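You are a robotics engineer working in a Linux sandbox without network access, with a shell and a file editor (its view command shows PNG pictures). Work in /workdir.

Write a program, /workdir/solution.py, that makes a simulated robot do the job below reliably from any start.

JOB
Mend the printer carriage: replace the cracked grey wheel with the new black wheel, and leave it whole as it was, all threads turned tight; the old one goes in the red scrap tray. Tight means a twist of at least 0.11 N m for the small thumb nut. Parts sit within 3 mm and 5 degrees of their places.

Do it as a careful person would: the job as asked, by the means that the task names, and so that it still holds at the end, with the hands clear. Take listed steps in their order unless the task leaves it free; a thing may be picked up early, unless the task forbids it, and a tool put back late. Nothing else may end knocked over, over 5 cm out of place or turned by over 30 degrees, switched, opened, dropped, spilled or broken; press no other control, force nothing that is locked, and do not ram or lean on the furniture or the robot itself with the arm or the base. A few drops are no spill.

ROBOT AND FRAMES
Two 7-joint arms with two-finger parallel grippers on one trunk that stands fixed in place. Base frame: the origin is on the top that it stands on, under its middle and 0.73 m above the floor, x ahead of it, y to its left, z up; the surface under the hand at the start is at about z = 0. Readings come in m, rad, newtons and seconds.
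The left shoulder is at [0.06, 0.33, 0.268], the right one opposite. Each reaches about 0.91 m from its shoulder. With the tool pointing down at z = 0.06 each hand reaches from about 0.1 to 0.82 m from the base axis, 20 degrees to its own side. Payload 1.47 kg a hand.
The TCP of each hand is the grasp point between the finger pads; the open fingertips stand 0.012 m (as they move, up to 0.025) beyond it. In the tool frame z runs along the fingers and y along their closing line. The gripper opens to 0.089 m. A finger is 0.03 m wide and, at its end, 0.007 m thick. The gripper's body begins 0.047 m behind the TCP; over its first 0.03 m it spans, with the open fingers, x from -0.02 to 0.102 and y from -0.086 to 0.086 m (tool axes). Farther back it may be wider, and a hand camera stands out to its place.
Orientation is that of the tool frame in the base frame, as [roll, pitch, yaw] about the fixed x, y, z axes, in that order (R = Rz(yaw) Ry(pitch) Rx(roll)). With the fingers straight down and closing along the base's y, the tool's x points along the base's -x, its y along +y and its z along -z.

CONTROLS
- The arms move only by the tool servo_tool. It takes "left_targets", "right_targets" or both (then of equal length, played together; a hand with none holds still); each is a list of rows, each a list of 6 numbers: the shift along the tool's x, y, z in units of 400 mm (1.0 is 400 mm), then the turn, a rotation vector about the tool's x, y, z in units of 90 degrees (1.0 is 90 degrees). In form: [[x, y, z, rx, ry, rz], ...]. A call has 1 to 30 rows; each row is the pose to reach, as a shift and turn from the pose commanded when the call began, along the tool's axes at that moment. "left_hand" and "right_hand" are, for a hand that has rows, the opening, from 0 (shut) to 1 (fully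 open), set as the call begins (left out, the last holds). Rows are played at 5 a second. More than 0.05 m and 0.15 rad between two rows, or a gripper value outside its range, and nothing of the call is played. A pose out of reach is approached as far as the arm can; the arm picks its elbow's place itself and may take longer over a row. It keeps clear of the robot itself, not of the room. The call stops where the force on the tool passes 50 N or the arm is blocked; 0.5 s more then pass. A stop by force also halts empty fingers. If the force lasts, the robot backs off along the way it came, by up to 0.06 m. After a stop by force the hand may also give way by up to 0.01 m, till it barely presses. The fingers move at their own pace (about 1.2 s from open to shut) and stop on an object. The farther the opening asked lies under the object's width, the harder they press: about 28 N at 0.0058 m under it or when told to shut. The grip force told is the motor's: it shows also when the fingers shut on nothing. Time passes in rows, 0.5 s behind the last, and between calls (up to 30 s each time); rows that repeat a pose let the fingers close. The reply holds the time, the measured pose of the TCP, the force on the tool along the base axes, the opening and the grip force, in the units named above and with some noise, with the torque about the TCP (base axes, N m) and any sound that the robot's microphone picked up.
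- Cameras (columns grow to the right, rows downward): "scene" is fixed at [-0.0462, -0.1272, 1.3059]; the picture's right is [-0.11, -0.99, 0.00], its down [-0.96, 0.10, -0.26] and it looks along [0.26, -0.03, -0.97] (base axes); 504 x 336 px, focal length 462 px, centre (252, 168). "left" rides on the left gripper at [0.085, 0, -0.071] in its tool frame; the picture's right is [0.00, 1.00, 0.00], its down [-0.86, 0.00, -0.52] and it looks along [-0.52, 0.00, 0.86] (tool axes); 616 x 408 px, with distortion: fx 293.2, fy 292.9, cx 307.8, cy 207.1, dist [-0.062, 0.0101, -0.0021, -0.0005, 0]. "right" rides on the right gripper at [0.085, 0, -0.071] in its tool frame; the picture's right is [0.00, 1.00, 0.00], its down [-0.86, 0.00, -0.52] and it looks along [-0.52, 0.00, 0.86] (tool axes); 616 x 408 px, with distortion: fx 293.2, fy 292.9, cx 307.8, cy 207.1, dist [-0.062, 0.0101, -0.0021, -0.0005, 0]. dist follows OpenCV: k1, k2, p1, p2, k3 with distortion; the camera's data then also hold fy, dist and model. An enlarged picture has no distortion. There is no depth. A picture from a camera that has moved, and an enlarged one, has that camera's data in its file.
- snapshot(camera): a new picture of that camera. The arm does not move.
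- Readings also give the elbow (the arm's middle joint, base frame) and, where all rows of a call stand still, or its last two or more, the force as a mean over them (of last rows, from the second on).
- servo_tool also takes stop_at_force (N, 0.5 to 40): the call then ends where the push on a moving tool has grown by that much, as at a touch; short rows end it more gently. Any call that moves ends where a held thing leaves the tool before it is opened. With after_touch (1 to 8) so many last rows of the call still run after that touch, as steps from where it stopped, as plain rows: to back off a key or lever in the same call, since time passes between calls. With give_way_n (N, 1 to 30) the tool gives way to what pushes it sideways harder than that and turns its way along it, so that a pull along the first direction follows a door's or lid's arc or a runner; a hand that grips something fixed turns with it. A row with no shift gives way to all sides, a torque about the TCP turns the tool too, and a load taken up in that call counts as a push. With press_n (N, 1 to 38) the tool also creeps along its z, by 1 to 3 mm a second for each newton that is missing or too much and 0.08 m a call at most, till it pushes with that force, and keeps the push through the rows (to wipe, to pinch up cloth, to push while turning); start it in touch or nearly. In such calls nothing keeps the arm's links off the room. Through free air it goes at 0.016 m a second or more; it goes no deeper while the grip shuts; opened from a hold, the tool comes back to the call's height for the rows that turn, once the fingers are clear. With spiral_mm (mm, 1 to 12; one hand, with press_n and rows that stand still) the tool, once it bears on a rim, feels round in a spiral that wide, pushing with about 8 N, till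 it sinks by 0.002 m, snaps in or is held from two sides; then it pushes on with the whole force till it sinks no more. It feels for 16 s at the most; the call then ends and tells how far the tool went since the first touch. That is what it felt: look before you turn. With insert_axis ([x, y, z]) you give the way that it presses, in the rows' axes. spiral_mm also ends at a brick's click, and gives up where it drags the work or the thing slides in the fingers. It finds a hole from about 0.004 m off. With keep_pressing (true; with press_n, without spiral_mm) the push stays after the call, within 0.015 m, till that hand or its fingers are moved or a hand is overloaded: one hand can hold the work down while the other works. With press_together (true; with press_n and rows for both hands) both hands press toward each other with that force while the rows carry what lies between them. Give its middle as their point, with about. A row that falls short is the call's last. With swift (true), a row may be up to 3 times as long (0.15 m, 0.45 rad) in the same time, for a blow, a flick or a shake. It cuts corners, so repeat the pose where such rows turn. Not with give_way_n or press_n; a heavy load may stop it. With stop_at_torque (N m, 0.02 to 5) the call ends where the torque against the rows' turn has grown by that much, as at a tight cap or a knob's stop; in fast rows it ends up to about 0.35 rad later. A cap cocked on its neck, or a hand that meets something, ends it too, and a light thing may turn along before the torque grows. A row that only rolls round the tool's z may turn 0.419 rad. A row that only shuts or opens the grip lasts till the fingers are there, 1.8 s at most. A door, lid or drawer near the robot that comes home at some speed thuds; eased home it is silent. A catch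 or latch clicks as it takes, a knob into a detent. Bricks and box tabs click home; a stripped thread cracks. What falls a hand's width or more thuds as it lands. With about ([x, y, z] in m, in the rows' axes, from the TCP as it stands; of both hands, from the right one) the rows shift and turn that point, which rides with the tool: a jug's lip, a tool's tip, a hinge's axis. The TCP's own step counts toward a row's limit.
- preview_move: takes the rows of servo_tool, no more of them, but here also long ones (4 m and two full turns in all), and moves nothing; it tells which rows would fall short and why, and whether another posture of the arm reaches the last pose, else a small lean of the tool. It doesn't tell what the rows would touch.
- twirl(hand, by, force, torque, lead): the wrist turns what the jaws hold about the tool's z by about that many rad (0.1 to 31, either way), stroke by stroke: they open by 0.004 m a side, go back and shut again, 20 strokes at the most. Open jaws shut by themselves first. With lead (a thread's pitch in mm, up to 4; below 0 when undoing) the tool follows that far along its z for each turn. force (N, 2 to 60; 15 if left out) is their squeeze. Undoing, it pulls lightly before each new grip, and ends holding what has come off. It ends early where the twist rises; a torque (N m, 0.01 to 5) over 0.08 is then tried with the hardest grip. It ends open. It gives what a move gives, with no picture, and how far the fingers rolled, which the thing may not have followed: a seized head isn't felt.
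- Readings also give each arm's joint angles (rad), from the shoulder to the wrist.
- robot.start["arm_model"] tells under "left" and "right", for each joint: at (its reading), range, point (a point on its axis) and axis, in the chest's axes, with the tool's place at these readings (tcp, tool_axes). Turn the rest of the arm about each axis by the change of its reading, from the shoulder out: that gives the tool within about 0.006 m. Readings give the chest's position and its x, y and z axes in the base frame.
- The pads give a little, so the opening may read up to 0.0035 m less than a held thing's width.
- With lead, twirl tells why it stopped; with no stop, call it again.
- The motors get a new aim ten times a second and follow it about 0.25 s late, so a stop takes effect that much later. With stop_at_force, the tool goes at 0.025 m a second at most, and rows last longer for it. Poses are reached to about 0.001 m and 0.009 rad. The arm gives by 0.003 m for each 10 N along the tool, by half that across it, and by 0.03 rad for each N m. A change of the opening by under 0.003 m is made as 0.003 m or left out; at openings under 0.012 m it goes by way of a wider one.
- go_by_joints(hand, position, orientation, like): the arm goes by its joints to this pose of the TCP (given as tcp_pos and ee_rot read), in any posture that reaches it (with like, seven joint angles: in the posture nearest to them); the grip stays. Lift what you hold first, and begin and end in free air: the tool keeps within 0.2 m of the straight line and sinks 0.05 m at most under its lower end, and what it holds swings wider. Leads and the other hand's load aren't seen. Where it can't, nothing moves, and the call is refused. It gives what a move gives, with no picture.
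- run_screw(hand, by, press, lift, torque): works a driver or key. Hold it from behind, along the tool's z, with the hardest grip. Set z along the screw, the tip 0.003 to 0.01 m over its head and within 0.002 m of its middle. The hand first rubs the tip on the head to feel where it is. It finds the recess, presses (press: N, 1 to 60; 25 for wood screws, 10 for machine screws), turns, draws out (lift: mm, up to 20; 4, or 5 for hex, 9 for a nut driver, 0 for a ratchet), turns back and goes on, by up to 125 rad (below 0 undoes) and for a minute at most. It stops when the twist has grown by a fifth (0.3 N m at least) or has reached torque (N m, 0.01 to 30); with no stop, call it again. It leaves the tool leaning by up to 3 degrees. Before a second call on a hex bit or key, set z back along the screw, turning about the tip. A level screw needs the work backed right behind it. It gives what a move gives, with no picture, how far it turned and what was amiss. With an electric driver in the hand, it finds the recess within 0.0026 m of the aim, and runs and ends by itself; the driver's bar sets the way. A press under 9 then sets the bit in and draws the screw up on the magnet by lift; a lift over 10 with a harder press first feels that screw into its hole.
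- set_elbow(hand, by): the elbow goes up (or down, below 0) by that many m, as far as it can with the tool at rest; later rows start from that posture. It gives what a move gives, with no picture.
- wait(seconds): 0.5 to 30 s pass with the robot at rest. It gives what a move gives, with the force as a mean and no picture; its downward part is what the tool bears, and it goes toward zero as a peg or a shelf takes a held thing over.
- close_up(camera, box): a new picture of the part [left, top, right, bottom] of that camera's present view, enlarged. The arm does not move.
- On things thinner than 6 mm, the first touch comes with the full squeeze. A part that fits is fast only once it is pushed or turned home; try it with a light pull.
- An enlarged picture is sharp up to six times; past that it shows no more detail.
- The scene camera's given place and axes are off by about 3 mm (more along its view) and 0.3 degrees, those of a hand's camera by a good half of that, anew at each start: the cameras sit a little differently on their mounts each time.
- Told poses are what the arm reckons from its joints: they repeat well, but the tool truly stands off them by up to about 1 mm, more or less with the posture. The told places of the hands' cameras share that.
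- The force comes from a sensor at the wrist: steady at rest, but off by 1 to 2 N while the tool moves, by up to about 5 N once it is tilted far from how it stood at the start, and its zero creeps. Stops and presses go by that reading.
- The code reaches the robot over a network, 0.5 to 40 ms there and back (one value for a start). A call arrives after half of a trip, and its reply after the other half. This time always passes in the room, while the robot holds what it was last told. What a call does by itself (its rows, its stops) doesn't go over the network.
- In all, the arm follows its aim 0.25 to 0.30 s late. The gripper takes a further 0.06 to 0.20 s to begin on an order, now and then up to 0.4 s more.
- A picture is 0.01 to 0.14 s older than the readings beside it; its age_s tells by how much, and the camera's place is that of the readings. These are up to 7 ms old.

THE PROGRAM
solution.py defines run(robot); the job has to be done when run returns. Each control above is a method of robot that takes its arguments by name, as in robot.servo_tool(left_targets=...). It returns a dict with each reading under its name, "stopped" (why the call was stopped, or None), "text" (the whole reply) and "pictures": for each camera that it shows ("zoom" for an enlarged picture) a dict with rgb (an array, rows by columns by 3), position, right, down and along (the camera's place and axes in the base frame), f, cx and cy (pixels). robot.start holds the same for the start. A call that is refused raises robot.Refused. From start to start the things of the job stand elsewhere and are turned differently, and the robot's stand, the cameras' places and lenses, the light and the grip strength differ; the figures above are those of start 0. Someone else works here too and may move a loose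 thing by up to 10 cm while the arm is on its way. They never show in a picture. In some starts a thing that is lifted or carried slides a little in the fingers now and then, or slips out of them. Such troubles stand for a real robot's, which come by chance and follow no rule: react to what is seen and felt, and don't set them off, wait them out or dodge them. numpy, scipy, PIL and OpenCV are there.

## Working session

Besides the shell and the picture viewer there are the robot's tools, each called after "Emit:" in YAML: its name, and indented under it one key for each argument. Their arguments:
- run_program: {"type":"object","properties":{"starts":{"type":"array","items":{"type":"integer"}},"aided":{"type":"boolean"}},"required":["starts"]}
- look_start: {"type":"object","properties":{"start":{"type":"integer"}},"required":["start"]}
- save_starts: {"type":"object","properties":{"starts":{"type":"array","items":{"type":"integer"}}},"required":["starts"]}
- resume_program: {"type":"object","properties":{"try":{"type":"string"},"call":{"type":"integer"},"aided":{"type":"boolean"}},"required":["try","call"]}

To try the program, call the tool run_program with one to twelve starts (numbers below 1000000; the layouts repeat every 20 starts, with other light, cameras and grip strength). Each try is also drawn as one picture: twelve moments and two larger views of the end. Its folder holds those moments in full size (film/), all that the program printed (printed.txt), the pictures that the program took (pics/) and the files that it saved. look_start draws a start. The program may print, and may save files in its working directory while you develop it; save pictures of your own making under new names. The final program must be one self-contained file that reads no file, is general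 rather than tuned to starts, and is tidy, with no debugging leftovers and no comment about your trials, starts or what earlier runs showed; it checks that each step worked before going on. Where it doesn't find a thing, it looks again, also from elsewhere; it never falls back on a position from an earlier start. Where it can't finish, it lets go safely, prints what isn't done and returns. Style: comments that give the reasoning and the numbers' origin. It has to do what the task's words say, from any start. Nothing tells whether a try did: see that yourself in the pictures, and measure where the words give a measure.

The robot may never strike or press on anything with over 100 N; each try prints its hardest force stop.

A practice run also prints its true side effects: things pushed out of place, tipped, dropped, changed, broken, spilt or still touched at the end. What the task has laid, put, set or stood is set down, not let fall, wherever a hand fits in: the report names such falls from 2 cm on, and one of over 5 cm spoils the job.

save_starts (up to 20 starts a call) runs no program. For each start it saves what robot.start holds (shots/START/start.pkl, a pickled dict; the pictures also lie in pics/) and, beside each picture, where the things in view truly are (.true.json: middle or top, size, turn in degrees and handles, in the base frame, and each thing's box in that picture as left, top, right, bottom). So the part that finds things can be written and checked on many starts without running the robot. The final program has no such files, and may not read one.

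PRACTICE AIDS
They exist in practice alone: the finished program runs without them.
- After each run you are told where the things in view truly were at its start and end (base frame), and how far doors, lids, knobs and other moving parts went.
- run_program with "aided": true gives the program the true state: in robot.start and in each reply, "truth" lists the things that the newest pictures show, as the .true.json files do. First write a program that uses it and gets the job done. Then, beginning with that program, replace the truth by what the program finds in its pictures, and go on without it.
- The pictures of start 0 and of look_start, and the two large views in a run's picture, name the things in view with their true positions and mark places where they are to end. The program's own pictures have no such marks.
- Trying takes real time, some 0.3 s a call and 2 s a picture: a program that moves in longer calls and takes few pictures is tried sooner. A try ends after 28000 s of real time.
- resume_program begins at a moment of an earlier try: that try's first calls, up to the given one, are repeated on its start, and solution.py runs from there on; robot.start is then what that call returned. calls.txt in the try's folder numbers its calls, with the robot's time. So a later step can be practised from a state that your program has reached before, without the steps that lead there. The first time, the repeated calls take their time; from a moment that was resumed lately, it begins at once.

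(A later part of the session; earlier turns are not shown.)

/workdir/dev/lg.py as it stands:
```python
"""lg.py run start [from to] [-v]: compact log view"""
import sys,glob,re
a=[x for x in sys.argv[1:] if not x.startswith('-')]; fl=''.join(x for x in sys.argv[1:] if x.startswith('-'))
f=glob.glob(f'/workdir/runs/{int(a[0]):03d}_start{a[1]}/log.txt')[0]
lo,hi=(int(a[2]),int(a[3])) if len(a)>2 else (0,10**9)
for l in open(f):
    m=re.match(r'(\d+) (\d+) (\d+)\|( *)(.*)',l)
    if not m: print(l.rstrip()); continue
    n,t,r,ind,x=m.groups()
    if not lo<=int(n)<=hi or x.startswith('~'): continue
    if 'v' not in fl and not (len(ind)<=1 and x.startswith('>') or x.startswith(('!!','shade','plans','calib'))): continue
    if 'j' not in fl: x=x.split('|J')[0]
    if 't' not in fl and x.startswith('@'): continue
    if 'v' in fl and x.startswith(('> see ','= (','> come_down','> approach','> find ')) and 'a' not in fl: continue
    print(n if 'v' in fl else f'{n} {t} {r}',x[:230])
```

Emit:
run_program:
  starts: [44,50,56,41,43,45,46,47]
  aided: true

```text
start 44: the program ran to its end; ended at 1388 s after 748 calls; force stops 0; side effects: none; picture: runs/029_start44/film.png
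truly, at the start (base frame, m): print head middle [0.25, -0.293, 0.044], turned -17.0 degrees; black wheel middle [0.293, 0.001, 0.005], turned 81.0 degrees; black wheel middle [0.232, -0.254, 0.059], turned -17.0 degrees; black wheel middle [0.286, -0.271, 0.059], turned -17.0 degrees; back plate middle [0.253, -0.283, 0.07], turned -17.0 degrees; small thumb nut middle [0.246, -0.304, 0.084], turned -17.0 degrees; small thumb nut middle [0.232, -0.254, 0.084], turned -17.0 degrees; small thumb nut middle [0.286, -0.271, 0.084], turned -17.0 degrees; cracked grey wheel middle [0.246, -0.304, 0.059], turned -17.0 degrees; red scrap tray top [0.405, -0.102, 0.004], turned -127.0 degrees; leaflet middle [0.59, -0.139, 0.133], turned -90.0 degrees; red scrap tray middle [0.405, -0.102, 0.012], turned -127.0 degrees; brown flat box left back ear middle [0.395, -0.588, 0.002], turned to 0.0 degrees (shut 90.0, open 0.0); brown flat box left side middle [0.283, -0.588, 0.002], turned to 0.0 degrees (shut 90.0, open 0.0); brown flat box left lid wing middle [0.506, -0.598, 0.002], turned to 0.0 degrees (shut 90.0, open 0.0); brown flat box back wall middle [0.395, -0.7, 0.002], turned to -0.0 degrees (shut 90.0, open 0.0)
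truly, at the end (base frame, m): print head middle [0.254, -0.27, 0.044], turned -24.0 degrees; spacer middle [0.25, -0.28, 0.05], turned -24.0 degrees; black wheel middle [0.25, -0.28, 0.059], turned 12.0 degrees; black wheel middle [0.241, -0.23, 0.059], turned -24.0 degrees; black wheel middle [0.293, -0.252, 0.059], turned -23.0 degrees; back plate middle [0.258, -0.26, 0.07], turned -24.0 degrees; small thumb nut middle [0.25, -0.28, 0.084], turned 175.0 degrees; small thumb nut middle [0.242, -0.229, 0.084], turned 179.0 degrees; small thumb nut middle [0.293, -0.252, 0.084], turned -50.0 degrees; cracked grey wheel middle [0.405, -0.101, 0.009], turned 59.0 degrees; red scrap tray top [0.405, -0.102, 0.004], turned -127.0 degrees; corner post middle [0.305, 0.36, 0.035], turned 0.0 degrees; mold base middle [0.37, 0.53, 0.049], turned -90.0 degrees; top frame middle [0.23, 0.53, 0.016], turned -90.0 degrees; corner post middle [0.24, 0.36, 0.035], turned 90.0 degrees; brown flat box left side middle [0.283, -0.588, 0.002], turned to 0.0 degrees (shut 90.0, open 0.0)
truly, parts that move: brown flat box left back ear turns from 90 (shut) to 0 (open) degrees: 0 at the start, 0 to 0 on the way, 0 at the end; brown flat box left side turns from 90 (shut) to 0 (open) degrees: 0 at the start, 0 to 0 on the way, 0 at the end; brown flat box left lid wing turns from 90 (shut) to 0 (open) degrees: 0 at the start, 0 to 0 on the way, 0 at the end; brown flat box back wall turns from 90 (shut) to 0 (open) degrees: -0 at the start, -0 to -0 on the way, -0 at the end; brown flat box left front ear turns from 90 (shut) to 0 (open) degrees: -0 at the start, -0 to -0 on the way, -0 at the end; brown flat box front wall turns from 90 (shut) to 0 (open) degrees: -0 at the start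, -0 to -0 on the way, -0 at the end
Mishap: the left hand can't get at the carriage.
Mishap: the left hand has no clear way down to the carriage.
Mishap: the left hand has no clear way down to the carriage.
Mishap: the left hand has no clear way down to the carriage.
Mishap: the left hand has no clear way down to the carriage.
Mishap: the left hand has no clear way down to the carriage.
Mishap: the left hand has no clear way down to the carriage.
Not done: turn the nuts tight; put the carriage back in its place; see that the cracked wheel is in the tray.
calls 748 clock 1388.4 real 3395

start 50: the program ran to its end; ended at 1541 s after 887 calls; force stops 0; side effects: none; picture: runs/029_start50/film.png
truly, at the start (base frame, m): print head middle [0.204, -0.25, 0.044], turned -171.0 degrees; black wheel middle [0.153, 0.046, 0.005], turned 164.0 degrees; black wheel middle [0.237, -0.278, 0.059], turned -171.0 degrees; black wheel middle [0.182, -0.286, 0.059], turned -171.0 degrees; back plate middle [0.206, -0.261, 0.07], turned -171.0 degrees; small thumb nut middle [0.203, -0.24, 0.084], turned -171.0 degrees; small thumb nut middle [0.237, -0.278, 0.084], turned -171.0 degrees; small thumb nut middle [0.182, -0.286, 0.084], turned -171.0 degrees; cracked grey wheel middle [0.203, -0.24, 0.059], turned -171.0 degrees; red scrap tray top [0.237, -0.093, 0.004], turned -67.0 degrees; leaflet middle [0.511, -0.258, 0.133], turned -102.0 degrees; red scrap tray middle [0.237, -0.093, 0.012], turned -67.0 degrees; brown flat box left back ear middle [0.345, -0.638, 0.002], turned to 0.0 degrees (shut 90.0, open 0.0); resin bishop middle [0.395, 0.22, 0.028], turned 180.0 degrees; brown flat box left lid wing middle [0.456, -0.648, 0.002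], turned to 0.0 degrees (shut 90.0, open 0.0); brown flat box left side middle [0.233, -0.638, 0.002], turned to 0.0 degrees (shut 90.0, open 0.0)
truly, at the end (base frame, m): print head middle [0.278, -0.302, 0.044], turned -176.0 degrees; black wheel middle [0.277, -0.291, 0.059], turned 103.0 degrees; black wheel middle [0.308, -0.332, 0.059], turned -176.0 degrees; black wheel middle [0.253, -0.336, 0.059], turned -176.0 degrees; back plate middle [0.279, -0.312, 0.07], turned -176.0 degrees; small thumb nut middle [0.277, -0.291, 0.084], turned 174.0 degrees; small thumb nut middle [0.308, -0.332, 0.084], turned 146.0 degrees; small thumb nut middle [0.321, -0.347, 0.007], turned -42.0 degrees; cracked grey wheel middle [0.236, -0.093, 0.009], turned -85.0 degrees; red scrap tray top [0.237, -0.093, 0.004], turned -67.0 degrees; leaflet middle [0.539, 0.48, 0.133], turned -90.0 degrees; mold base middle [0.32, 0.48, 0.049], turned -90.0 degrees; top frame middle [0.18, 0.48, 0.016], turned -90.0 degrees; corner post middle [0.255, 0.31, 0.035], turned 0.0 degrees; brown flat box left back ear middle [0.345, -0.638, 0.002], turned to 0.0 degrees (shut 90.0, open 0.0); resin rook middle [0.375, 0.295, 0.025], turned 180.0 degrees
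truly, parts that move: brown flat box left back ear turns from 90 (shut) to 0 (open) degrees: 0 at the start, 0 to 0 on the way, 0 at the end; brown flat box left lid wing turns from 90 (shut) to 0 (open) degrees: 0 at the start, 0 to 0 on the way, 0 at the end; brown flat box left side turns from 90 (shut) to 0 (open) degrees: 0 at the start, 0 to 0 on the way, 0 at the end; brown flat box back wall turns from 90 (shut) to 0 (open) degrees: -0 at the start, -0 to -0 on the way, -0 at the end; brown flat box lid turns from 90 (shut) to 0 (open) degrees: 0 at the start, 0 to 0 on the way, 0 at the end; brown flat box left front ear turns from 90 (shut) to 0 (open) degrees: -0 at the start, -0 to -0 on the way, -0 at the end
Mishap: the black wheel doesn't go over its stud.
Mishap: the thumb nut 2 slipped out of the fingers.
Mishap: the thumb nut 2 slipped out of the fingers.
Mishap: the right arm can't get out of the way.
Mishap: there is no room to turn the thumb nut 3.
Mishap: there is no room to turn the thumb nut 3.
Mishap: there is no room to turn the thumb nut 3.
Mishap: there is no room to turn the thumb nut 3.
Mishap: the fingers didn't shut on the thumb nut 3.
Mishap: the thumb nut 3 slipped out of the fingers.
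Not done: put on the thumb nut 3; turn the nuts tight; put the carriage back in its place; see that the cracked wheel is in the tray.
calls 887 clock 1540.8 real 3224

start 56: the program ran to its end; ended at 1200 s after 607 calls; force stops 0; side effects: none; picture: runs/029_start56/film.png
truly, at the start (base frame, m): print head middle [0.214, 0.15, 0.044], turned -136.0 degrees; black wheel middle [0.339, -0.004, 0.005], turned -169.0 degrees; black wheel middle [0.216, 0.107, 0.059], turned -136.0 degrees; back plate middle [0.221, 0.142, 0.07], turned -136.0 degrees; small thumb nut middle [0.206, 0.158, 0.084], turned -136.0 degrees; small thumb nut middle [0.256, 0.146, 0.084], turned -136.0 degrees; small thumb nut middle [0.216, 0.107, 0.084], turned -136.0 degrees; red scrap tray top [0.193, -0.048, 0.004], turned 132.0 degrees; leaflet middle [0.501, 0.094, 0.133], turned -92.0 degrees; resin rook middle [0.375, 0.495, 0.025], turned -180.0 degrees; resin bishop middle [0.395, 0.42, 0.028], turned -180.0 degrees; resin pawn middle [0.32, 0.42, 0.022], turned -180.0 degrees; corner post middle [0.255, 0.445, 0.035], turned -90.0 degrees; leaflet middle [0.539, 0.68, 0.133], turned -90.0 degrees; corner post middle [0.19, 0.445, 0.035], turned -90.0 degrees; mold base middle [0.32, 0.68, 0.049], turned -90.0 degrees
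truly, at the end (base frame, m): print head middle [0.214, 0.152, 0.044], turned -136.0 degrees; black wheel middle [0.207, 0.16, 0.059], turned 145.0 degrees; black wheel middle [0.257, 0.148, 0.059], turned -135.0 degrees; black wheel middle [0.217, 0.109, 0.059], turned -137.0 degrees; back plate middle [0.222, 0.145, 0.07], turned -136.0 degrees; small thumb nut middle [0.207, 0.16, 0.084], turned 143.0 degrees; small thumb nut middle [0.257, 0.149, 0.084], turned 49.0 degrees; small thumb nut middle [0.217, 0.11, 0.084], turned -32.0 degrees; cracked grey wheel middle [0.194, -0.048, 0.009], turned -92.0 degrees; red scrap tray top [0.193, -0.048, 0.004], turned 132.0 degrees; corner post middle [0.255, 0.445, 0.035], turned -90.0 degrees; resin rook middle [0.375, 0.495, 0.025], turned -180.0 degrees; resin pawn middle [0.32, 0.42, 0.022], turned -180.0 degrees; resin bishop middle [0.395, 0.42, 0.028], turned -180.0 degrees; corner post middle [0.19, 0.445, 0.035], turned -90.0 degrees; brown flat box left back ear middle [0.345, -0.438, 0.002], turned to 0.0 degrees (shut 90.0, open 0.0)
truly, parts that move: brown flat box left back ear turns from 90 (shut) to 0 (open) degrees: 0 at the start, 0 to 0 on the way, 0 at the end; brown flat box back wall turns from 90 (shut) to 0 (open) degrees: -0 at the start, -0 to -0 on the way, -0 at the end; brown flat box left side turns from 90 (shut) to 0 (open) degrees: 0 at the start, 0 to 0 on the way, 0 at the end; brown flat box left lid wing turns from 90 (shut) to 0 (open) degrees: 0 at the start, 0 to 0 on the way, 0 at the end
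The new wheel is on, the nuts are tight, and the old wheel is in the tray.
calls 607 clock 1200.0 real 3440

start 41: the program ran to its end; ended at 1127 s after 589 calls; force stops 0; side effects: none; picture: runs/029_start41/film.png
truly, at the start (base frame, m): print head middle [0.21, -0.011, 0.044], turned -49.0 degrees; black wheel middle [0.333, -0.068, 0.005], turned 130.0 degrees; black wheel middle [0.216, 0.031, 0.059], turned -49.0 degrees; black wheel middle [0.253, -0.011, 0.059], turned -49.0 degrees; back plate middle [0.218, -0.004, 0.07], turned -49.0 degrees; small thumb nut middle [0.202, -0.018, 0.084], turned -49.0 degrees; small thumb nut middle [0.216, 0.031, 0.084], turned -49.0 degrees; small thumb nut middle [0.253, -0.011, 0.084], turned -49.0 degrees; cracked grey wheel middle [0.202, -0.018, 0.059], turned -49.0 degrees; red scrap tray top [0.336, -0.215, 0.004], turned 67.0 degrees; leaflet middle [0.559, -0.177, 0.133], turned -91.0 degrees; resin pawn middle [0.37, 0.27, 0.022], turned 180.0 degrees; resin bishop middle [0.445, 0.27, 0.028], turned 180.0 degrees; corner post middle [0.305, 0.295, 0.035], turned -90.0 degrees; red scrap tray middle [0.336, -0.215, 0.012], turned 67.0 degrees; resin rook middle [0.425, 0.345, 0.025], turned 180.0 degrees
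truly, at the end (base frame, m): print head middle [0.222, -0.011, 0.044], turned -50.0 degrees; black wheel middle [0.213, -0.018, 0.059], turned 139.0 degrees; black wheel middle [0.228, 0.031, 0.059], turned -50.0 degrees; black wheel middle [0.264, -0.011, 0.059], turned -50.0 degrees; back plate middle [0.23, -0.004, 0.07], turned -50.0 degrees; small thumb nut middle [0.213, -0.018, 0.084], turned 101.0 degrees; small thumb nut middle [0.228, 0.031, 0.084], turned -128.0 degrees; small thumb nut middle [0.264, -0.012, 0.084], turned 126.0 degrees; cracked grey wheel middle [0.336, -0.217, 0.009], turned -60.0 degrees; red scrap tray top [0.336, -0.215, 0.004], turned 67.0 degrees; corner post middle [0.305, 0.36, 0.035], turned 0.0 degrees; mold base middle [0.37, 0.53, 0.049], turned -90.0 degrees; top frame middle [0.23, 0.53, 0.016], turned -90.0 degrees; corner post middle [0.24, 0.36, 0.035], turned 90.0 degrees; brown flat box left side middle [0.283, -0.588, 0.002], turned to 0.0 degrees (shut 90.0, open 0.0); leaflet middle [0.589, 0.53, 0.133], turned -90.0 degrees
truly, parts that move: brown flat box left side turns from 90 (shut) to 0 (open) degrees: 0 at the start, 0 to 0 on the way, 0 at the end; brown flat box left back ear turns from 90 (shut) to 0 (open) degrees: 0 at the start, 0 to 0 on the way, 0 at the end; brown flat box left lid wing turns from 90 (shut) to 0 (open) degrees: 0 at the start, 0 to 0 on the way, 0 at the end; brown flat box left front ear turns from 90 (shut) to 0 (open) degrees: -0 at the start, -0 to -0 on the way, -0 at the end
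The new wheel is on, the nuts are tight, and the old wheel is in the tray.
calls 589 clock 1126.7 real 3143

start 43: the program ran to its end; ended at 914 s after 472 calls; force stops 0; side effects: none; picture: runs/029_start43/film.png
truly, at the start (base frame, m): print head middle [0.346, -0.1, 0.044], turned -128.0 degrees; spacer middle [0.338, -0.093, 0.05], turned -128.0 degrees; black wheel middle [0.152, -0.199, 0.005], turned -86.0 degrees; black wheel middle [0.389, -0.098, 0.059], turned -128.0 degrees; black wheel middle [0.354, -0.142, 0.059], turned -128.0 degrees; back plate middle [0.355, -0.107, 0.07], turned -128.0 degrees; small thumb nut middle [0.338, -0.093, 0.084], turned -128.0 degrees; small thumb nut middle [0.389, -0.098, 0.084], turned -128.0 degrees; small thumb nut middle [0.354, -0.142, 0.084], turned -128.0 degrees; cracked grey wheel middle [0.338, -0.093, 0.059], turned -128.0 degrees; red scrap tray top [0.408, -0.26, 0.004], turned -33.0 degrees; leaflet middle [0.583, -0.207, 0.133], turned -91.0 degrees; resin bishop middle [0.445, 0.17, 0.028], turned -180.0 degrees; resin pawn middle [0.37, 0.17, 0.022], turned -180.0 degrees; red scrap tray middle [0.408, -0.26, 0.012], turned -33.0 degrees; resin rook middle [0.425, 0.245, 0.025], turned -180.0 degrees
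truly, at the end (base frame, m): print head middle [0.342, -0.119, 0.044], turned -86.0 degrees; spacer middle [0.331, -0.119, 0.05], turned -86.0 degrees; black wheel middle [0.152, -0.199, 0.005], turned -86.0 degrees; black wheel middle [0.372, -0.089, 0.059], turned -86.0 degrees; black wheel middle [0.375, -0.144, 0.059], turned -86.0 degrees; back plate middle [0.335, 0.013, 0.006], turned -60.0 degrees; small thumb nut middle [0.278, 0.0, 0.007], turned 72.0 degrees; small thumb nut middle [0.298, -0.22, 0.007], turned 96.0 degrees; small thumb nut middle [0.253, 0.191, 0.011], turned -39.0 degrees; cracked grey wheel middle [0.409, -0.259, 0.009], turned -131.0 degrees; red scrap tray top [0.408, -0.26, 0.004], turned -33.0 degrees; mold base middle [0.37, 0.43, 0.049], turned -90.0 degrees; top frame middle [0.23, 0.43, 0.016], turned -90.0 degrees; leaflet middle [0.589, 0.43, 0.133], turned -90.0 degrees; corner post middle [0.305, 0.26, 0.035], turned 0.0 degrees; corner post middle [0.24, 0.26, 0.035], turned 90.0 degrees
truly, parts that move: brown flat box left side turns from 90 (shut) to 0 (open) degrees: 0 at the start, 0 to 0 on the way, 0 at the end; brown flat box left back ear turns from 90 (shut) to 0 (open) degrees: 0 at the start, 0 to 0 on the way, 0 at the end; brown flat box left front ear turns from 90 (shut) to 0 (open) degrees: -0 at the start, -0 to -0 on the way, -0 at the end; brown flat box left lid wing turns from 90 (shut) to 0 (open) degrees: 0 at the start, 0 to 0 on the way, 0 at the end
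Mishap: the thumb nut 3 slipped out of the fingers.
Mishap: the back plate slipped out of the fingers.
Mishap: the fingers didn't shut on the black wheel.
Mishap: the fingers didn't shut on the black wheel.
Mishap: the fingers didn't shut on the black wheel.
Mishap: the fingers didn't shut on the black wheel.
Mishap: the fingers didn't shut on the black wheel.
Mishap: the fingers didn't shut on the black wheel.
Not done: put on the black wheel; put on the back plate; put on the thumb nut 1; put on the thumb nut 2; put on the thumb nut 3; turn the nuts tight; put the carriage back in its place; see that the cracked wheel is in the tray.
calls 472 clock 914.2 real 2235

start 45: the program ran to its end; ended at 1205 s after 619 calls; force stops 0; side effects: none; picture: runs/029_start45/film.png
truly, at the start (base frame, m): print head middle [0.327, -0.181, 0.044], turned -50.0 degrees; black wheel middle [0.261, -0.073, 0.005], turned 63.0 degrees; black wheel middle [0.333, -0.139, 0.059], turned -50.0 degrees; black wheel middle [0.369, -0.182, 0.059], turned -50.0 degrees; back plate middle [0.335, -0.174, 0.07], turned -50.0 degrees; small thumb nut middle [0.318, -0.188, 0.084], turned -50.0 degrees; small thumb nut middle [0.333, -0.139, 0.084], turned -50.0 degrees; small thumb nut middle [0.369, -0.182, 0.084], turned -50.0 degrees; cracked grey wheel middle [0.318, -0.188, 0.059], turned -50.0 degrees; red scrap tray top [0.274, -0.328, 0.004], turned -152.0 degrees; leaflet middle [0.547, -0.26, 0.133], turned -99.0 degrees; resin bishop middle [0.445, 0.17, 0.028], turned -180.0 degrees; resin pawn middle [0.37, 0.17, 0.022], turned -180.0 degrees; resin rook middle [0.425, 0.245, 0.025], turned -180.0 degrees; red scrap tray middle [0.274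, -0.328, 0.012], turned -152.0 degrees; brown flat box left back ear middle [0.395, -0.688, 0.002], turned to 0.0 degrees (shut 90.0, open 0.0)
truly, at the end (base frame, m): print head middle [0.327, -0.18, 0.044], turned -50.0 degrees; spacer middle [0.319, -0.187, 0.05], turned -50.0 degrees; black wheel middle [0.319, -0.187, 0.059], turned 22.0 degrees; spacer middle [0.334, -0.138, 0.05], turned -50.0 degrees; black wheel middle [0.334, -0.138, 0.059], turned -50.0 degrees; black wheel middle [0.37, -0.18, 0.059], turned -50.0 degrees; back plate middle [0.335, -0.172, 0.07], turned -50.0 degrees; small thumb nut middle [0.319, -0.187, 0.084], turned 114.0 degrees; small thumb nut middle [0.334, -0.138, 0.084], turned 91.0 degrees; small thumb nut middle [0.37, -0.181, 0.084], turned -106.0 degrees; cracked grey wheel middle [0.273, -0.329, 0.009], turned 0.0 degrees; red scrap tray top [0.274, -0.328, 0.004], turned -152.0 degrees; mold base middle [0.37, 0.43, 0.049], turned -90.0 degrees; top frame middle [0.23, 0.43, 0.016], turned -90.0 degrees; leaflet middle [0.589, 0.43, 0.133], turned -90.0 degrees; red scrap tray middle [0.274, -0.328, 0.012], turned -152.0 degrees
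truly, parts that move: brown flat box left back ear turns from 90 (shut) to 0 (open) degrees: 0 at the start, 0 to 0 on the way, 0 at the end; brown flat box left lid wing turns from 90 (shut) to 0 (open) degrees: 0 at the start, 0 to 0 on the way, 0 at the end; brown flat box left side turns from 90 (shut) to 0 (open) degrees: 0 at the start, 0 to 0 on the way, 0 at the end; brown flat box left front ear turns from 90 (shut) to 0 (open) degrees: -0 at the start, -0 to -0 on the way, -0 at the end
The new wheel is on, the nuts are tight, and the old wheel is in the tray.
calls 619 clock 1204.9 real 3316

start 46: the program ran to its end; ended at 835 s after 458 calls; force stops 0; side effects: none; picture: runs/029_start46/film.png
truly, at the start (base frame, m): print head middle [0.343, -0.162, 0.044], turned -107.0 degrees; black wheel middle [0.382, -0.145, 0.059], turned -107.0 degrees; black wheel middle [0.365, -0.198, 0.059], turned -107.0 degrees; back plate middle [0.353, -0.165, 0.07], turned -107.0 degrees; small thumb nut middle [0.332, -0.159, 0.084], turned -107.0 degrees; small thumb nut middle [0.382, -0.145, 0.084], turned -107.0 degrees; small thumb nut middle [0.365, -0.198, 0.084], turned -107.0 degrees; cracked grey wheel middle [0.332, -0.159, 0.059], turned -107.0 degrees; red scrap tray top [0.3, -0.31, 0.004], turned -90.0 degrees; leaflet middle [0.537, -0.102, 0.133], turned -95.0 degrees; red scrap tray middle [0.3, -0.31, 0.012], turned -90.0 degrees; brown flat box left side middle [0.283, -0.588, 0.002], turned to 0.0 degrees (shut 90.0, open 0.0); brown flat box left back ear middle [0.395, -0.588, 0.002], turned to 0.0 degrees (shut 90.0, open 0.0); resin bishop middle [0.445, 0.27, 0.028], turned -180.0 degrees; resin pawn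 middle [0.37, 0.27, 0.022], turned -180.0 degrees; brown flat box left lid wing middle [0.506, -0.598, 0.002], turned to 0.0 degrees (shut 90.0, open 0.0)
truly, at the end (base frame, m): print head middle [0.365, -0.165, 0.044], turned -31.0 degrees; spacer middle [0.36, -0.175, 0.05], turned -31.0 degrees; black wheel middle [0.12, -0.191, 0.005], turned -140.0 degrees; black wheel middle [0.357, -0.123, 0.059], turned -31.0 degrees; black wheel middle [0.405, -0.152, 0.059], turned -31.0 degrees; back plate middle [0.258, 0.043, 0.006], turned 15.0 degrees; small thumb nut middle [0.281, -0.058, 0.007], turned 82.0 degrees; small thumb nut middle [0.339, -0.018, 0.007], turned 134.0 degrees; small thumb nut middle [0.24, -0.159, 0.007], turned -157.0 degrees; cracked grey wheel middle [0.3, -0.307, 0.009], turned -41.0 degrees; red scrap tray top [0.3, -0.31, 0.004], turned -90.0 degrees; corner post middle [0.305, 0.36, 0.035], turned 0.0 degrees; mold base middle [0.37, 0.53, 0.049], turned -90.0 degrees; top frame middle [0.23, 0.53, 0.016], turned -90.0 degrees; corner post middle [0.24, 0.36, 0.035], turned 90.0 degrees; brown flat box left side middle [0.283, -0.588, 0.002], turned to 0.0 degrees (shut 90.0, open 0.0)
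truly, parts that move: brown flat box left side turns from 90 (shut) to 0 (open) degrees: 0 at the start, 0 to 0 on the way, 0 at the end; brown flat box left back ear turns from 90 (shut) to 0 (open) degrees: 0 at the start, 0 to 0 on the way, 0 at the end; brown flat box left lid wing turns from 90 (shut) to 0 (open) degrees: 0 at the start, 0 to 0 on the way, 0 at the end; brown flat box back wall turns from 90 (shut) to 0 (open) degrees: -0 at the start, -0 to -0 on the way, -0 at the end; brown flat box left front ear turns from 90 (shut) to 0 (open) degrees: -0 at the start, -0 to -0 on the way, -0 at the end
Mishap: the fingers didn't shut on the black wheel.
Mishap: the fingers didn't shut on the black wheel.
Mishap: the fingers didn't shut on the black wheel.
Mishap: the fingers didn't shut on the black wheel.
Mishap: the fingers didn't shut on the black wheel.
Mishap: the fingers didn't shut on the black wheel.
Not done: put on the black wheel; put on the back plate; put on the thumb nut 1; put on the thumb nut 2; put on the thumb nut 3; turn the nuts tight; put the carriage back in its place; see that the cracked wheel is in the tray.
calls 458 clock 834.6 real 1971

start 47: the program ran to its end; ended at 1564 s after 1012 calls; force stops 0; side effects: none; picture: runs/029_start47/film.png
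truly, at the start (base frame, m): print head middle [0.2, -0.076, 0.044], turned -55.0 degrees; black wheel middle [0.175, 0.109, 0.005], turned -151.0 degrees; black wheel middle [0.21, -0.035, 0.059], turned -55.0 degrees; black wheel middle [0.242, -0.081, 0.059], turned -55.0 degrees; back plate middle [0.209, -0.07, 0.07], turned -55.0 degrees; small thumb nut middle [0.191, -0.083, 0.084], turned -55.0 degrees; small thumb nut middle [0.21, -0.035, 0.084], turned -55.0 degrees; small thumb nut middle [0.242, -0.081, 0.084], turned -55.0 degrees; cracked grey wheel middle [0.191, -0.083, 0.059], turned -55.0 degrees; red scrap tray top [0.339, -0.182, 0.004], turned 158.0 degrees; leaflet middle [0.52, -0.003, 0.133], turned -93.0 degrees; brown flat box left lid wing middle [0.456, -0.548, 0.002], turned to 0.0 degrees (shut 90.0, open 0.0); red scrap tray middle [0.339, -0.182, 0.012], turned 158.0 degrees; brown flat box left back ear middle [0.345, -0.538, 0.002], turned to 0.0 degrees (shut 90.0, open 0.0); resin bishop middle [0.395, 0.32, 0.028], turned 180.0 degrees; resin pawn middle [0.32, 0.32, 0.022], turned 180.0 degrees
truly, at the end (base frame, m): print head middle [0.215, -0.08, 0.044], turned -123.0 degrees; black wheel middle [0.206, -0.074, 0.059], turned 117.0 degrees; black wheel middle [0.257, -0.074, 0.059], turned -123.0 degrees; black wheel middle [0.227, -0.121, 0.059], turned -123.0 degrees; back plate middle [0.223, -0.085, 0.07], turned -123.0 degrees; small thumb nut middle [0.206, -0.074, 0.084], turned 30.0 degrees; small thumb nut middle [0.257, -0.074, 0.084], turned 135.0 degrees; small thumb nut middle [0.227, -0.121, 0.084], turned 153.0 degrees; cracked grey wheel middle [0.339, -0.181, 0.009], turned -20.0 degrees; red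 scrap tray top [0.339, -0.182, 0.004], turned 158.0 degrees; leaflet middle [0.539, 0.58, 0.133], turned -90.0 degrees; brown flat box left back ear middle [0.345, -0.538, 0.002], turned to 0.0 degrees (shut 90.0, open 0.0); corner post middle [0.255, 0.345, 0.035], turned -90.0 degrees; brown flat box left side middle [0.233, -0.538, 0.002], turned to 0.0 degrees (shut 90.0, open 0.0); corner post middle [0.19, 0.345, 0.035], turned -90.0 degrees; resin pawn middle [0.32, 0.32, 0.022], turned 180.0 degrees
truly, parts that move: brown flat box left lid wing turns from 90 (shut) to 0 (open) degrees: 0 at the start, 0 to 0 on the way, 0 at the end; brown flat box left back ear turns from 90 (shut) to 0 (open) degrees: 0 at the start, 0 to 0 on the way, 0 at the end; brown flat box left side turns from 90 (shut) to 0 (open) degrees: 0 at the start, 0 to 0 on the way, 0 at the end; brown flat box lid turns from 90 (shut) to 0 (open) degrees: 0 at the start, 0 to 0 on the way, 0 at the end; brown flat box back wall turns from 90 (shut) to 0 (open) degrees: -0 at the start, -0 to -0 on the way, -0 at the end; brown flat box left front ear turns from 90 (shut) to 0 (open) degrees: -0 at the start, -0 to -0 on the way, -0 at the end
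Mishap: the fingers didn't shut on the black wheel.
Mishap: the carriage was moved.
Mishap: the carriage doesn't stay where it is seen.
Mishap: the carriage doesn't stay where it is seen.
Mishap: the carriage was moved.
Mishap: the carriage doesn't stay where it is seen.
Mishap: the carriage was moved.
Not done: turn the nuts tight; put the carriage back in its place; see that the cracked wheel is in the tray.
calls 1012 clock 1563.7 real 3325
```

```bash
cd /workdir; python dev/lg.py 29 43 | tail -22 | cut -c1-150; python dev/lg.py 29 46 0 60 -vta | grep -A14 "black wheel" | grep -v "# se" | cut -c1-200 | head -40
```

```text
302 568 1837 > scrap 
328 602 1883 > put_on  black wheel
343 650 1939 !! the fingers didn't shut on the black wheel
343 650 1939 > let_go 
343 650 1939 > put_on  black wheel
354 687 1988 !! the fingers didn't shut on the black wheel
354 687 1988 > let_go 
354 687 1988 > survey 
388 712 2021 > put_on  black wheel
401 761 2062 !! the fingers didn't shut on the black wheel
401 761 2062 > let_go 
401 761 2062 > put_on  black wheel
412 796 2107 !! the fingers didn't shut on the black wheel
412 796 2107 > let_go 
412 796 2107 > survey 
446 819 2138 > put_on  black wheel
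460 873 2186 !! the fingers didn't shut on the black wheel
460 873 2186 > let_go 
460 873 2186 > put_on  black wheel
471 910 2232 !! the fingers didn't shut on the black wheel
471 910 2232 > let_go 
471 910 2232 > let_go 
44 > try_places  black wheel <16>
44 > inspect  black wheel [ 0.123 -0.191  0.     0.     0.     0.   ]
46 @ clos r he 343,-162,44/-107 wh 120,-191,5/-140 wh 382,-145,59/-107 wh 365,-198,59/-107 pl 353,-165,70/-107 nu 332,-159,84/-107 nu 382,-145,84/-107 nu 365,-198,84/-107 GW 332,-159,59/-107 tr 300,-3
46 fit 117.7,-188.4,0.0 0.0 d -5.3,2.6,0.0,0.0,0.0,0.0 s 0.96
47 @ snap r he 343,-162,44/-107 wh 120,-191,5/-140 wh 382,-145,59/-107 wh 365,-198,59/-107 pl 353,-165,70/-107 nu 332,-159,84/-107 nu 382,-145,84/-107 nu 365,-198,84/-107 GW 332,-159,59/-107 tr 300,-3
47 > loosen 
47 > hold 
47 > approach  carriage . 0.0887
49 > see  carriage [ 0.3332 -0.1585  0.      0.      0.      4.4086]
50 @ clos r he 343,-162,44/-107 wh 120,-191,5/-140 wh 382,-145,59/-107 wh 365,-198,59/-107 pl 353,-165,70/-107 nu 332,-159,84/-107 nu 382,-145,84/-107 nu 365,-198,84/-107 GW 332,-159,59/-107 tr 300,-3
50 fit 331.8,-158.9,0.0 252.6 d -1.4,-0.4,0.0,0.0,0.0,0.5 s 0.92
50 = ([ 0.3525 -0.1654  0.17  ], <yaw 0 z [ 0.  0. -1.]>)
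50 plans [ 0.332 -0.159  0.     0.     0.     4.409] [('r', 1, 42, 9), ('r', 1, 42, 9), ('r', 1, 42, 9), ('l', 2, 48, 4), ('l', 2, 48, 4), ('l', 2, 48, 4), ('l', 2, 48, 4), ('l', 2, 48, 4)]
```

```bash
cd /workdir; python dev/lg.py 29 46 | tail -22 | cut -c1-150 | head -8; python dev/lg.py 29 46 330 352 -vta | cut -c1-200 | tail -40
```

```text
293 545 1600 > scrap 
319 581 1644 > put_on  black wheel
333 618 1685 !! the fingers didn't shut on the black wheel
333 618 1685 > let_go 
333 618 1685 > put_on  black wheel
343 642 1718 !! the fingers didn't shut on the black wheel
343 642 1718 > let_go 
343 642 1718 > survey 
332 # se l force=8 n=8 P 139.2,-176.8,256.1 30 F -0.4,-0.1,-0.3 T -0.01 w 0.0365 left hand out of reach, approached as far as the arm can: row 1 (row 1: the arm would meet the other arm; short by 0.02
332 > grab  black wheel [ 0.1187 -0.1921  0.      0.      0.      0.    ]
333 # se l hand=0.202 n=1 P 138.6,-177.4,256.2 30 F -0.5,-0.2,-0.3 T -0.01 w 0.0183  
333 !! the fingers didn't shut on the black wheel
333 > let_go 
333 > put_on  black wheel
333 > find  carriage
333 > fetch  black wheel right <2>
333 > find  black wheel
333 > take  black wheel right <2> (0.0000, 0.0000)
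333 > pick_up_anyhow  black wheel (right, left)
333 > pick_up  black wheel
333 > approach  black wheel . 0.0360
334 # se l hand=0.404 n=1 P 138.6,-177.4,256.2 30 F -0.6,-0.1,-0.4 T 0.0 w 0.0365  
335 # se l force=8 hand=0.404 n=5 P 138.6,-177.4,256.2 30 F -0.6,-0.1,-0.4 T -0.01 w 0.0365 left hand out of reach, approached as far as the arm can: row 1 (row 1: the arm would meet the other arm; sh
335 > see  black wheel [ 0.1187 -0.1921  0.      0.      0.      0.    ]
336 @ clos l he 365,-165,44/-31 wh 120,-191,5/-140 wh 357,-123,59/-31 wh 405,-152,59/-31 pl 258,43,6/15 nu 281,-58,7/82 nu 339,-18,7/134 nu 240,-159,7/-157 GW 300,-307,9/-41 tr 300,-310,4/-90 tr 300,-
336 fit 118.8,-191.9,0.0 0.0 d 0.1,0.2,0.0,0.0,0.0,0.0 s 0.97
336 = ([ 0.1311 -0.1848  0.0287], <yaw 30 z [-0.15 -0.09 -0.98]>)
336 > come_down  [ 0.1311 -0.1848  0.0287] <yaw 30 z [-0.15 -0.09 -0.98]> black wheel 0.0350
337 # se l n=1 P 138.6,-177.4,256.2 30 F -0.6,-0.1,-0.4 T -0.01 w 0.0365 left hand out of reach, approached as far as the arm can: row 1 (row 1: the arm would meet the other arm; short by 0.005 m and 
338 # se l force=8 n=6 P 138.6,-177.4,256.2 30 F -0.5,-0.2,-0.4 T -0.01 w 0.0365 left hand out of reach, approached as far as the arm can: row 1 (row 1: the arm would meet the other arm; short by 0.03
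339 # se l force=8 n=8 P 138.6,-177.4,256.2 30 F -0.6,-0.1,-0.4 T -0.01 w 0.0365 left hand out of reach, approached as far as the arm can: row 1 (row 1: the arm would meet the other arm; short by 0.02
340 # se l force=8 n=8 P 138.6,-177.4,256.2 30 F -0.6,-0.2,-0.5 T -0.01 w 0.0365 left hand out of reach, approached as far as the arm can: row 1 (row 1: the arm would meet the other arm; short by 0.02
341 # se l force=8 n=8 P 138.6,-177.4,256.2 30 F -0.6,-0.1,-0.4 T -0.01 w 0.0365 left hand out of reach, approached as far as the arm can: row 1 (row 1: the arm would meet the other arm; short by 0.02
342 # se l force=8 n=8 P 138.6,-177.4,256.2 30 F -0.7,-0.1,-0.5 T 0.0 w 0.0365 left hand out of reach, approached as far as the arm can: row 1 (row 1: the arm would meet the other arm; short by 0.028 
342 > grab  black wheel [ 0.1188 -0.1919  0.      0.      0.      0.    ]
343 # se l hand=0.202 n=1 P 138.7,-177.3,256.2 30 F -0.7,-0.1,-0.6 T 0.0 w 0.0183  
343 !! the fingers didn't shut on the black wheel
343 > let_go 
343 > survey 
344 # go l  P 329.6,490.4,360.1 90 F -0.4,-0.1,-0.6 T -0.01 w 0.0183  
345 # se l n=2 P 400.6,489.9,359.7 90 F -0.5,-0.2,-0.6 T -0.01 w 0.0183  
346 @ snap l he 365,-165,44/-31 wh 120,-191,5/-140 wh 357,-123,59/-31 wh 405,-152,59/-31 pl 258,43,6/15 nu 281,-58,7/82 nu 339,-18,7/134 nu 240,-159,7/-157 GW 300,-307,9/-41 tr 300,-310,4/-90
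347 # se l n=2 P 399.7,425.3,359.9 90 F -0.5,0.0,-0.6 T -0.01 w 0.0183  
348 @ snap l he 365,-165,44/-31 wh 120,-191,5/-140 wh 357,-123,59/-31 wh 405,-152,59/-31 pl 258,43,6/15 nu 281,-58,7/82 nu 339,-18,7/134 nu 240,-159,7/-157 GW 300,-307,9/-41 tr 300,-310,4/-90
349 # se l n=2 P 399.7,360.8,359.8 90 F -0.3,-0.2,-0.7 T -0.01 w 0.0183  
350 @ snap l he 365,-165,44/-31 wh 120,-191,5/-140 wh 357,-123,59/-31 wh 405,-152,59/-31 pl 258,43,6/15 nu 281,-58,7/82 nu 339,-18,7/134 nu 240,-159,7/-157 GW 300,-307,9/-41 tr 300,-310,4/-90
351 # se l n=2 P 399.7,296.5,360.2 90 F -0.5,-0.2,-0.8 T -0.01 w 0.0183  
352 @ snap l he 365,-165,44/-31 wh 120,-191,5/-140 wh 357,-123,59/-31 wh 405,-152,59/-31 pl 258,43,6/15 nu 281,-58,7/82 nu 339,-18,7/134 nu 240,-159,7/-157 GW 300,-307,9/-41 tr 300,-310,4/-90
```

```bash
cd /workdir; grep -h "out of reach" runs/0[12]*/log.txt | sed 's/.*# \(..\) \(.\).* P \([^ ]*\) \([^ ]*\) .*(row [0-9]*: \([^;]*\);.*/\2 \3 \4 \5/' | awk '{split($2,a,","); k=$1" "int(a[1]/10)","int(a[2]/10)","int(a[3]/20)*2; $1=$2=$3=""; print k,$0}' | sort | uniq -c | sort -rn | head -30; grep -c "out of reach" runs/029*/log.txt; python dev/lg.py 29 46 319 331 -vj | cut -c1-330 | grep "# " | sed 's/left hand out of reach.*(row/(row/' | head -12
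```

```text
     30 l 16,-19,22    the arm would meet the other arm
     29 l 13,-17,24    the arm would meet the other arm
      6 l 14,-18,24    the arm would meet the other arm
      5 l 13,-18,24    the arm would meet the other arm
      3 l 17,-20,20    the arm would meet the other arm
      3 l 17,-19,20    the arm would meet the other arm
      2 r 21,14,16    the arm would meet the other arm
      2 r 20,15,14    the arm would meet the other arm
      2 l 24,-25,14    the arm would meet the other arm
      1 r 23,30,20    the arm would meet the other arm
      1 r 20,13,16    the arm would meet the other arm
      1 l 25,-28,18    the arm would meet the other arm
      1 l 16,-16,20    the arm would meet the other arm
      1 l 14,-17,24    the arm would meet the other arm
runs/029_start41/log.txt:0
runs/029_start43/log.txt:36
runs/029_start44/log.txt:1
runs/029_start45/log.txt:0
runs/029_start46/log.txt:41
runs/029_start47/log.txt:0
runs/029_start50/log.txt:0
runs/029_start56/log.txt:5
320 # go r  P 299.7,-307.7,200.5 75 F 0.6,-0.3,-0.5 T 0.0 w 0.0887  |J -0.18,-0.85,0.23,2.78,0.19,1.21,-1.40
321 # go r  P 330.5,-490.1,359.8 -90 F 0.4,-0.3,-0.3 T 0.0 w 0.0887  |J -0.54,-0.54,0.00,2.16,0.00,1.53,1.03
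322 # go l  P 117.0,-163.8,359.1 -90 F -0.6,0.0,-0.4 T 0.0 w 0.0887  |J 1.36,-0.08,0.08,1.80,0.03,1.24,-0.14
323 # se l hand=0.404 n=7 P 329.9,-169.9,359.9 -90 F -0.1,-0.1,-0.6 T 0.0 w 0.0365  |J 1.11,0.19,-0.08,1.47,0.11,1.33,-0.56
324 # se l hand=0.404 n=17 P 139.2,-176.7,360.3 30 F -0.5,-0.4,-0.5 T -0.01 w 0.0365  |J 1.32,0.07,0.02,1.59,0.16,1.42,1.85
325 # se l force=8 hand=0.404 n=8 P 138.8,-176.1,256.1 30 F -0.5,-0.3,-0.2 T -0.01 w 0.0365 (row 4: the arm would meet the other arm; short by 0.033 m and 0.0 rad) |J 1.3
327 # se l n=1 P 139.3,-176.8,256.0 30 F -0.5,-0.2,-0.4 T -0.01 w 0.0365 (row 1: the arm would meet the other arm; short by 0.006 m and 0.0 rad) |J 1.31,0.09,0.04,1.87,0.
328 # se l force=8 n=6 P 139.2,-176.8,256.1 30 F -0.5,-0.1,-0.3 T -0.01 w 0.0365 (row 1: the arm would meet the other arm; short by 0.033 m and 0.0 rad) |J 1.31,0.09,0.04
329 # se l force=8 n=8 P 139.3,-176.8,256.1 30 F -0.4,-0.2,-0.3 T -0.01 w 0.0365 (row 1: the arm would meet the other arm; short by 0.028 m and 0.0 rad) |J 1.31,0.09,0.04
330 # se l force=8 n=8 P 139.3,-176.8,256.1 30 F -0.5,-0.2,-0.4 T -0.01 w 0.0365 (row 1: the arm would meet the other arm; short by 0.028 m and 0.0 rad) |J 1.31,0.09,0.04
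331 # se l force=8 n=8 P 139.3,-176.8,256.1 30 F -0.4,-0.2,-0.2 T -0.01 w 0.0365 (row 1: the arm would meet the other arm; short by 0.028 m and 0.0 rad) |J 1.31,0.09,0.04
```

```bash
cd /workdir; python dev/lg.py 29 44 | grep -v "let_go" | cut -c1-220 | tail -42
```

```text
51 60 152 plans [ 0.248 -0.253  0.     0.     0.     5.991] [('l', 2, 42, 10), ('l', 2, 42, 10), ('r', 0, 42, 10), ('r', 0, 42, 10), ('r', 0, 42, 10), ('r', 0, 42, 10), ('r', 3, 42, 5), ('r', 3, 42, 5)]
53 72 164 !! the left hand can't get at the carriage
53 72 164 > loosen 
57 81 176 plans [ 0.248 -0.306  0.     0.     0.     5.989] []
57 81 180 plans [ 0.258 -0.307  0.     0.     0.     6.489] []
57 81 182 plans [ 0.248 -0.256  0.     0.     0.     5.989] [('l', 2, 42, 10), ('l', 2, 42, 10), ('l', 2, 48, 4), ('l', 2, 48, 4)]
72 109 247 plans [ 0.25  -0.258  0.     0.     0.    -0.283] [('l', 2, 42, 10), ('l', 2, 42, 10), ('r', 3, 42, 6), ('r', 3, 42, 6), ('l', 2, 48, 4), ('l', 2, 48, 4)]
91 136 276 calib [-1.91 -1.71  1.42  1.3  -1.03 -1.31] [ 0.2479 -0.2578  0.0004  0.0059 -0.002  -0.283 ]
155 251 993 > take_off  thumb nut 1
194 350 1292 > take_off  thumb nut 2
235 450 1569 > take_off  thumb nut 3
273 550 1869 > take_off  back plate
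308 604 1941 > pick_out_old 
312 606 1947 shade 0.87
312 606 1947 shade 0.12
312 606 1947 shade 0.13
312 606 1947 > scrap 
338 642 1990 > put_on  black wheel
367 680 2033 > put_on  back plate
397 721 2089 > put_on  thumb nut 1
443 826 2378 > put_on  thumb nut 2
500 948 2677 > put_on  thumb nut 3
543 1047 2971 > tighten 
545 1049 2975 plans [ 0.251 -0.28   0.     0.     0.     5.877] [('l', 2, 42, 10)]
558 1075 3009 !! the left hand has no clear way down to the carriage
564 1092 3027 > tighten 
568 1099 3034 plans [ 0.251 -0.28   0.     0.     0.     5.875] [('l', 2, 42, 10)]
581 1126 3076 !! the left hand has no clear way down to the carriage
587 1143 3095 > survey 
620 1162 3128 > tighten 
624 1174 3137 plans [ 0.252 -0.28   0.     0.     0.     5.873] [('l', 2, 42, 10)]
639 1200 3174 !! the left hand has no clear way down to the carriage
645 1215 3191 > tighten 
649 1221 3200 plans [ 0.25  -0.28   0.     0.     0.     5.872] [('l', 2, 42, 10)]
662 1248 3233 !! the left hand has no clear way down to the carriage
668 1265 3251 > survey 
701 1284 3280 > tighten 
705 1295 3289 plans [ 0.251 -0.279  0.     0.     0.     5.871] [('l', 2, 42, 10)]
719 1321 3320 !! the left hand has no clear way down to the carriage
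725 1338 3338 > tighten 
729 1344 3345 plans [ 0.25  -0.28   0.     0.     0.     5.871] [('l', 2, 42, 10)]
742 1373 3379 !! the left hand has no clear way down to the carriage
```

```bash
cd /workdir; python dev/lg.py 29 44 545 560 -vja | cut -c1-250 | sed 's/left hand out of reach.*(row/(row/' | grep -v "> see\|> approach"; python dev/lg.py 29 44 44 53 -vja | cut -c1-230 | tail -12; grep "out of reach" runs/029_start{44,56}/log.txt | sed 's/hand out of reach.*(row/(row/' | cut -c1-260
```

```text
545 fit 250.7,-279.8,0.4 336.7 d -0.3,0.1,0.0,0.0,0.0,-0.9 s 0.82
545 = ([ 0.2592 -0.2599  0.1704], <yaw 15 z [ 0.  0. -1.]>)
545 plans [ 0.251 -0.28   0.     0.     0.     5.877] [('l', 2, 42, 10)]
545 > calibrate 
546 # se r hand=1.0 n=1 P 329.5,-490.0,360.1 -90 F -0.8,0.9,-0.3 T -0.01 w 0.0888  |J -0.53,-0.55,-0.00,2.17,-0.00,1.52,1.04
547 # go l  P 329.9,490.5,360.3 90 F 0.2,0.0,0.4 T -0.01 w 0.0351  |J -0.54,-0.55,0.00,2.17,0.00,1.52,1.04
548 # go r  P 331.8,-291.3,200.1 -23 F -0.7,1.0,-0.1 T 0.05 w 0.0888  |J -1.51,0.47,1.55,2.17,-0.02,1.70,0.64
549 # go r  P 332.3,-291.2,91.4 -23 F -0.6,1.0,0.3 T 0.06 w 0.0888  |J -1.23,0.64,1.21,2.25,-0.19,1.44,0.66
550 # go l  P 259.1,-259.8,360.1 152 F -0.4,0.0,0.6 T -0.01 w 0.0351  |J 1.21,0.70,0.09,0.66,-0.06,1.78,-2.36
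551 # se l hand=0.36 n=1 P 259.3,-259.8,360.1 152 F -0.4,0.1,0.5 T -0.01 w 0.0321  |J 1.21,0.70,0.09,0.66,-0.06,1.78,-2.36
552 # se l hand=0.36 n=6 P 258.9,-260.2,170.1 152 F -0.2,-0.4,0.2 T 0.0 w 0.0321  |J 1.20,0.57,0.06,1.42,-0.04,1.15,-2.36
553 fit 250.6,-279.7,0.4 336.6 d -0.0,0.1,0.0,0.0,0.0,-2.7 s 0.87
553 = ([ 0.2506 -0.2797  0.1051], <yaw 152 z [ 0.  0. -1.]>)
554 # se r force=8 n=1 P 332.2,-291.2,91.3 -23 F -1.0,0.8,-0.2 T 0.03 w 0.0888  |J -1.24,0.63,1.21,2.26,-0.18,1.44,0.66
555 # se r force=6 n=2 P 307.9,-280.6,48.2 -23 F -0.7,0.8,0.0 T 0.05 w 0.0888  |J -1.19,0.67,1.13,2.36,-0.24,1.29,0.67
556 # se r hand=0.645 n=1 P 308.0,-280.7,48.2 -23 F -0.7,0.8,-0.1 T 0.0 w 0.0629  |J -1.19,0.67,1.13,2.36,-0.24,1.29,0.67
557 # se l hand=0.36 n=3 P 288.9,-265.6,170.3 170 F 0.1,0.2,0.2 T -0.01 w 0.0321  |J 1.19,0.63,0.01,1.32,-0.01,1.19,-2.12
558 fit 250.8,-280.0,0.4 336.7 d 0.2,-0.2,0.0,0.0,0.0,1.5 s 0.85
558 = ([ 0.2508 -0.28    0.1051], <yaw 169 z [ 0.  0. -1.]>)
558 > come_down  [ 0.2508 -0.28    0.1051] <yaw 169 z [ 0.  0. -1.]> carriage
558 !! the left hand has no clear way down to the carriage
558 > let_go 
559 # se r hand=1.0 n=1 P 308.0,-280.7,48.2 -23 F -0.8,0.8,-0.1 T 0.03 w 0.0888  |J -1.19,0.67,1.13,2.36,-0.24,1.29,0.67
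560 # go l  P 330.4,200.4,410.3 90 F 0.1,0.0,0.3 T 0.0 w 0.0321  |J 0.40,-0.56,0.03,2.02,0.02,1.67,2.00
51 > make_room 
51 plans [ 0.258 -0.303  0.     0.     0.     6.491] []
51 plans [ 0.248 -0.253  0.     0.     0.     5.991] [('l', 2, 42, 10), ('l', 2, 42, 10), ('r', 0, 42, 10), ('r', 0, 42, 10), ('r', 0, 42, 10), ('r', 0, 42, 10), ('r', 3, 42, 5), ('r', 3, 42, 5)]
51 > shift  left ([-0.006   0.      0.0555], <yaw 90 z [ 0.  0. -1.]>) <9>
52 # go r  P 246.0,-253.4,199.9 -75 F 0.1,0.1,-0.3 T -0.01 w 0.0888  |J 0.31,-1.04,0.07,2.88,0.06,1.31,1.64
53 # go r  P 330.2,-489.7,360.1 -90 F 0.2,0.2,-0.2 T -0.02 w 0.0888  |J -0.53,-0.55,-0.00,2.16,0.00,1.52,1.03
53 > approach  carriage . 0.0890
53 !! the left hand can't get at the carriage
53 > let_go 
53 > loosen 
53 > hold 
53 > approach  carriage . 0.0888
runs/029_start44/log.txt:116 184 510|    # se l hand=0.36 n=2 P 247.8,-259.0,147.9 164 F 0.0,0.4,0.1 T 0.0 w 0.0321 left (row 2: the arm would meet the other arm; short by 0.023 m and 0.0 rad) |J 1.11,0.58,0.19,1.48,-0.12,1.09,-2.09
runs/029_start56/log.txt:99 148 311|    # se r n=2 P 215.2,141.3,170.0 125 F 0.7,0.0,0.5 T 0.0 w 0.0325 right (row 2: the arm would meet the other arm; short by 0.019 m and 0.0 rad) |J 0.97,0.15,0.30,2.03,-0.06,0.96,-0.88
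runs/029_start56/log.txt:100 149 315|    # se r n=1 P 211.7,143.5,163.6 125 F 0.4,-0.1,0.4 T 0.0 w 0.0325 right (row 1: the arm would meet the other arm; short by 0.023 m and 0.0 rad) |J 0.97,0.17,0.30,2.04,-0.06,0.94,-0.87
runs/029_start56/log.txt:115 178 502|    # se r hand=0.36 n=2 P 201.3,152.8,148.6 153 F 0.1,0.1,0.9 T 0.0 w 0.0319 right (row 2: the arm would meet the other arm; short by 0.022 m and 0.0 rad) |J 0.78,0.23,0.54,2.04,-0.14,0.92,-1.28
runs/029_start56/log.txt:116 179 506|    # se r hand=0.36 n=3 P 201.1,152.9,148.3 153 F 0.1,0.3,0.7 T 0.0 w 0.0319 right (row 1: the arm would meet the other arm; short by 0.027 m and 0.087 rad) |J 0.78,0.23,0.54,2.03,-0.14,0.92,-1.28
runs/029_start56/log.txt:349 660 1862|    # se r n=2 P 207.8,131.6,169.2 135 F 0.1,-0.6,0.0 T -0.01 w 0.036 right (row 2: the arm would meet the other arm; short by 0.007 m and 0.0 rad) |J 0.71,0.13,0.57,2.08,-0.08,0.95,-1.03
```

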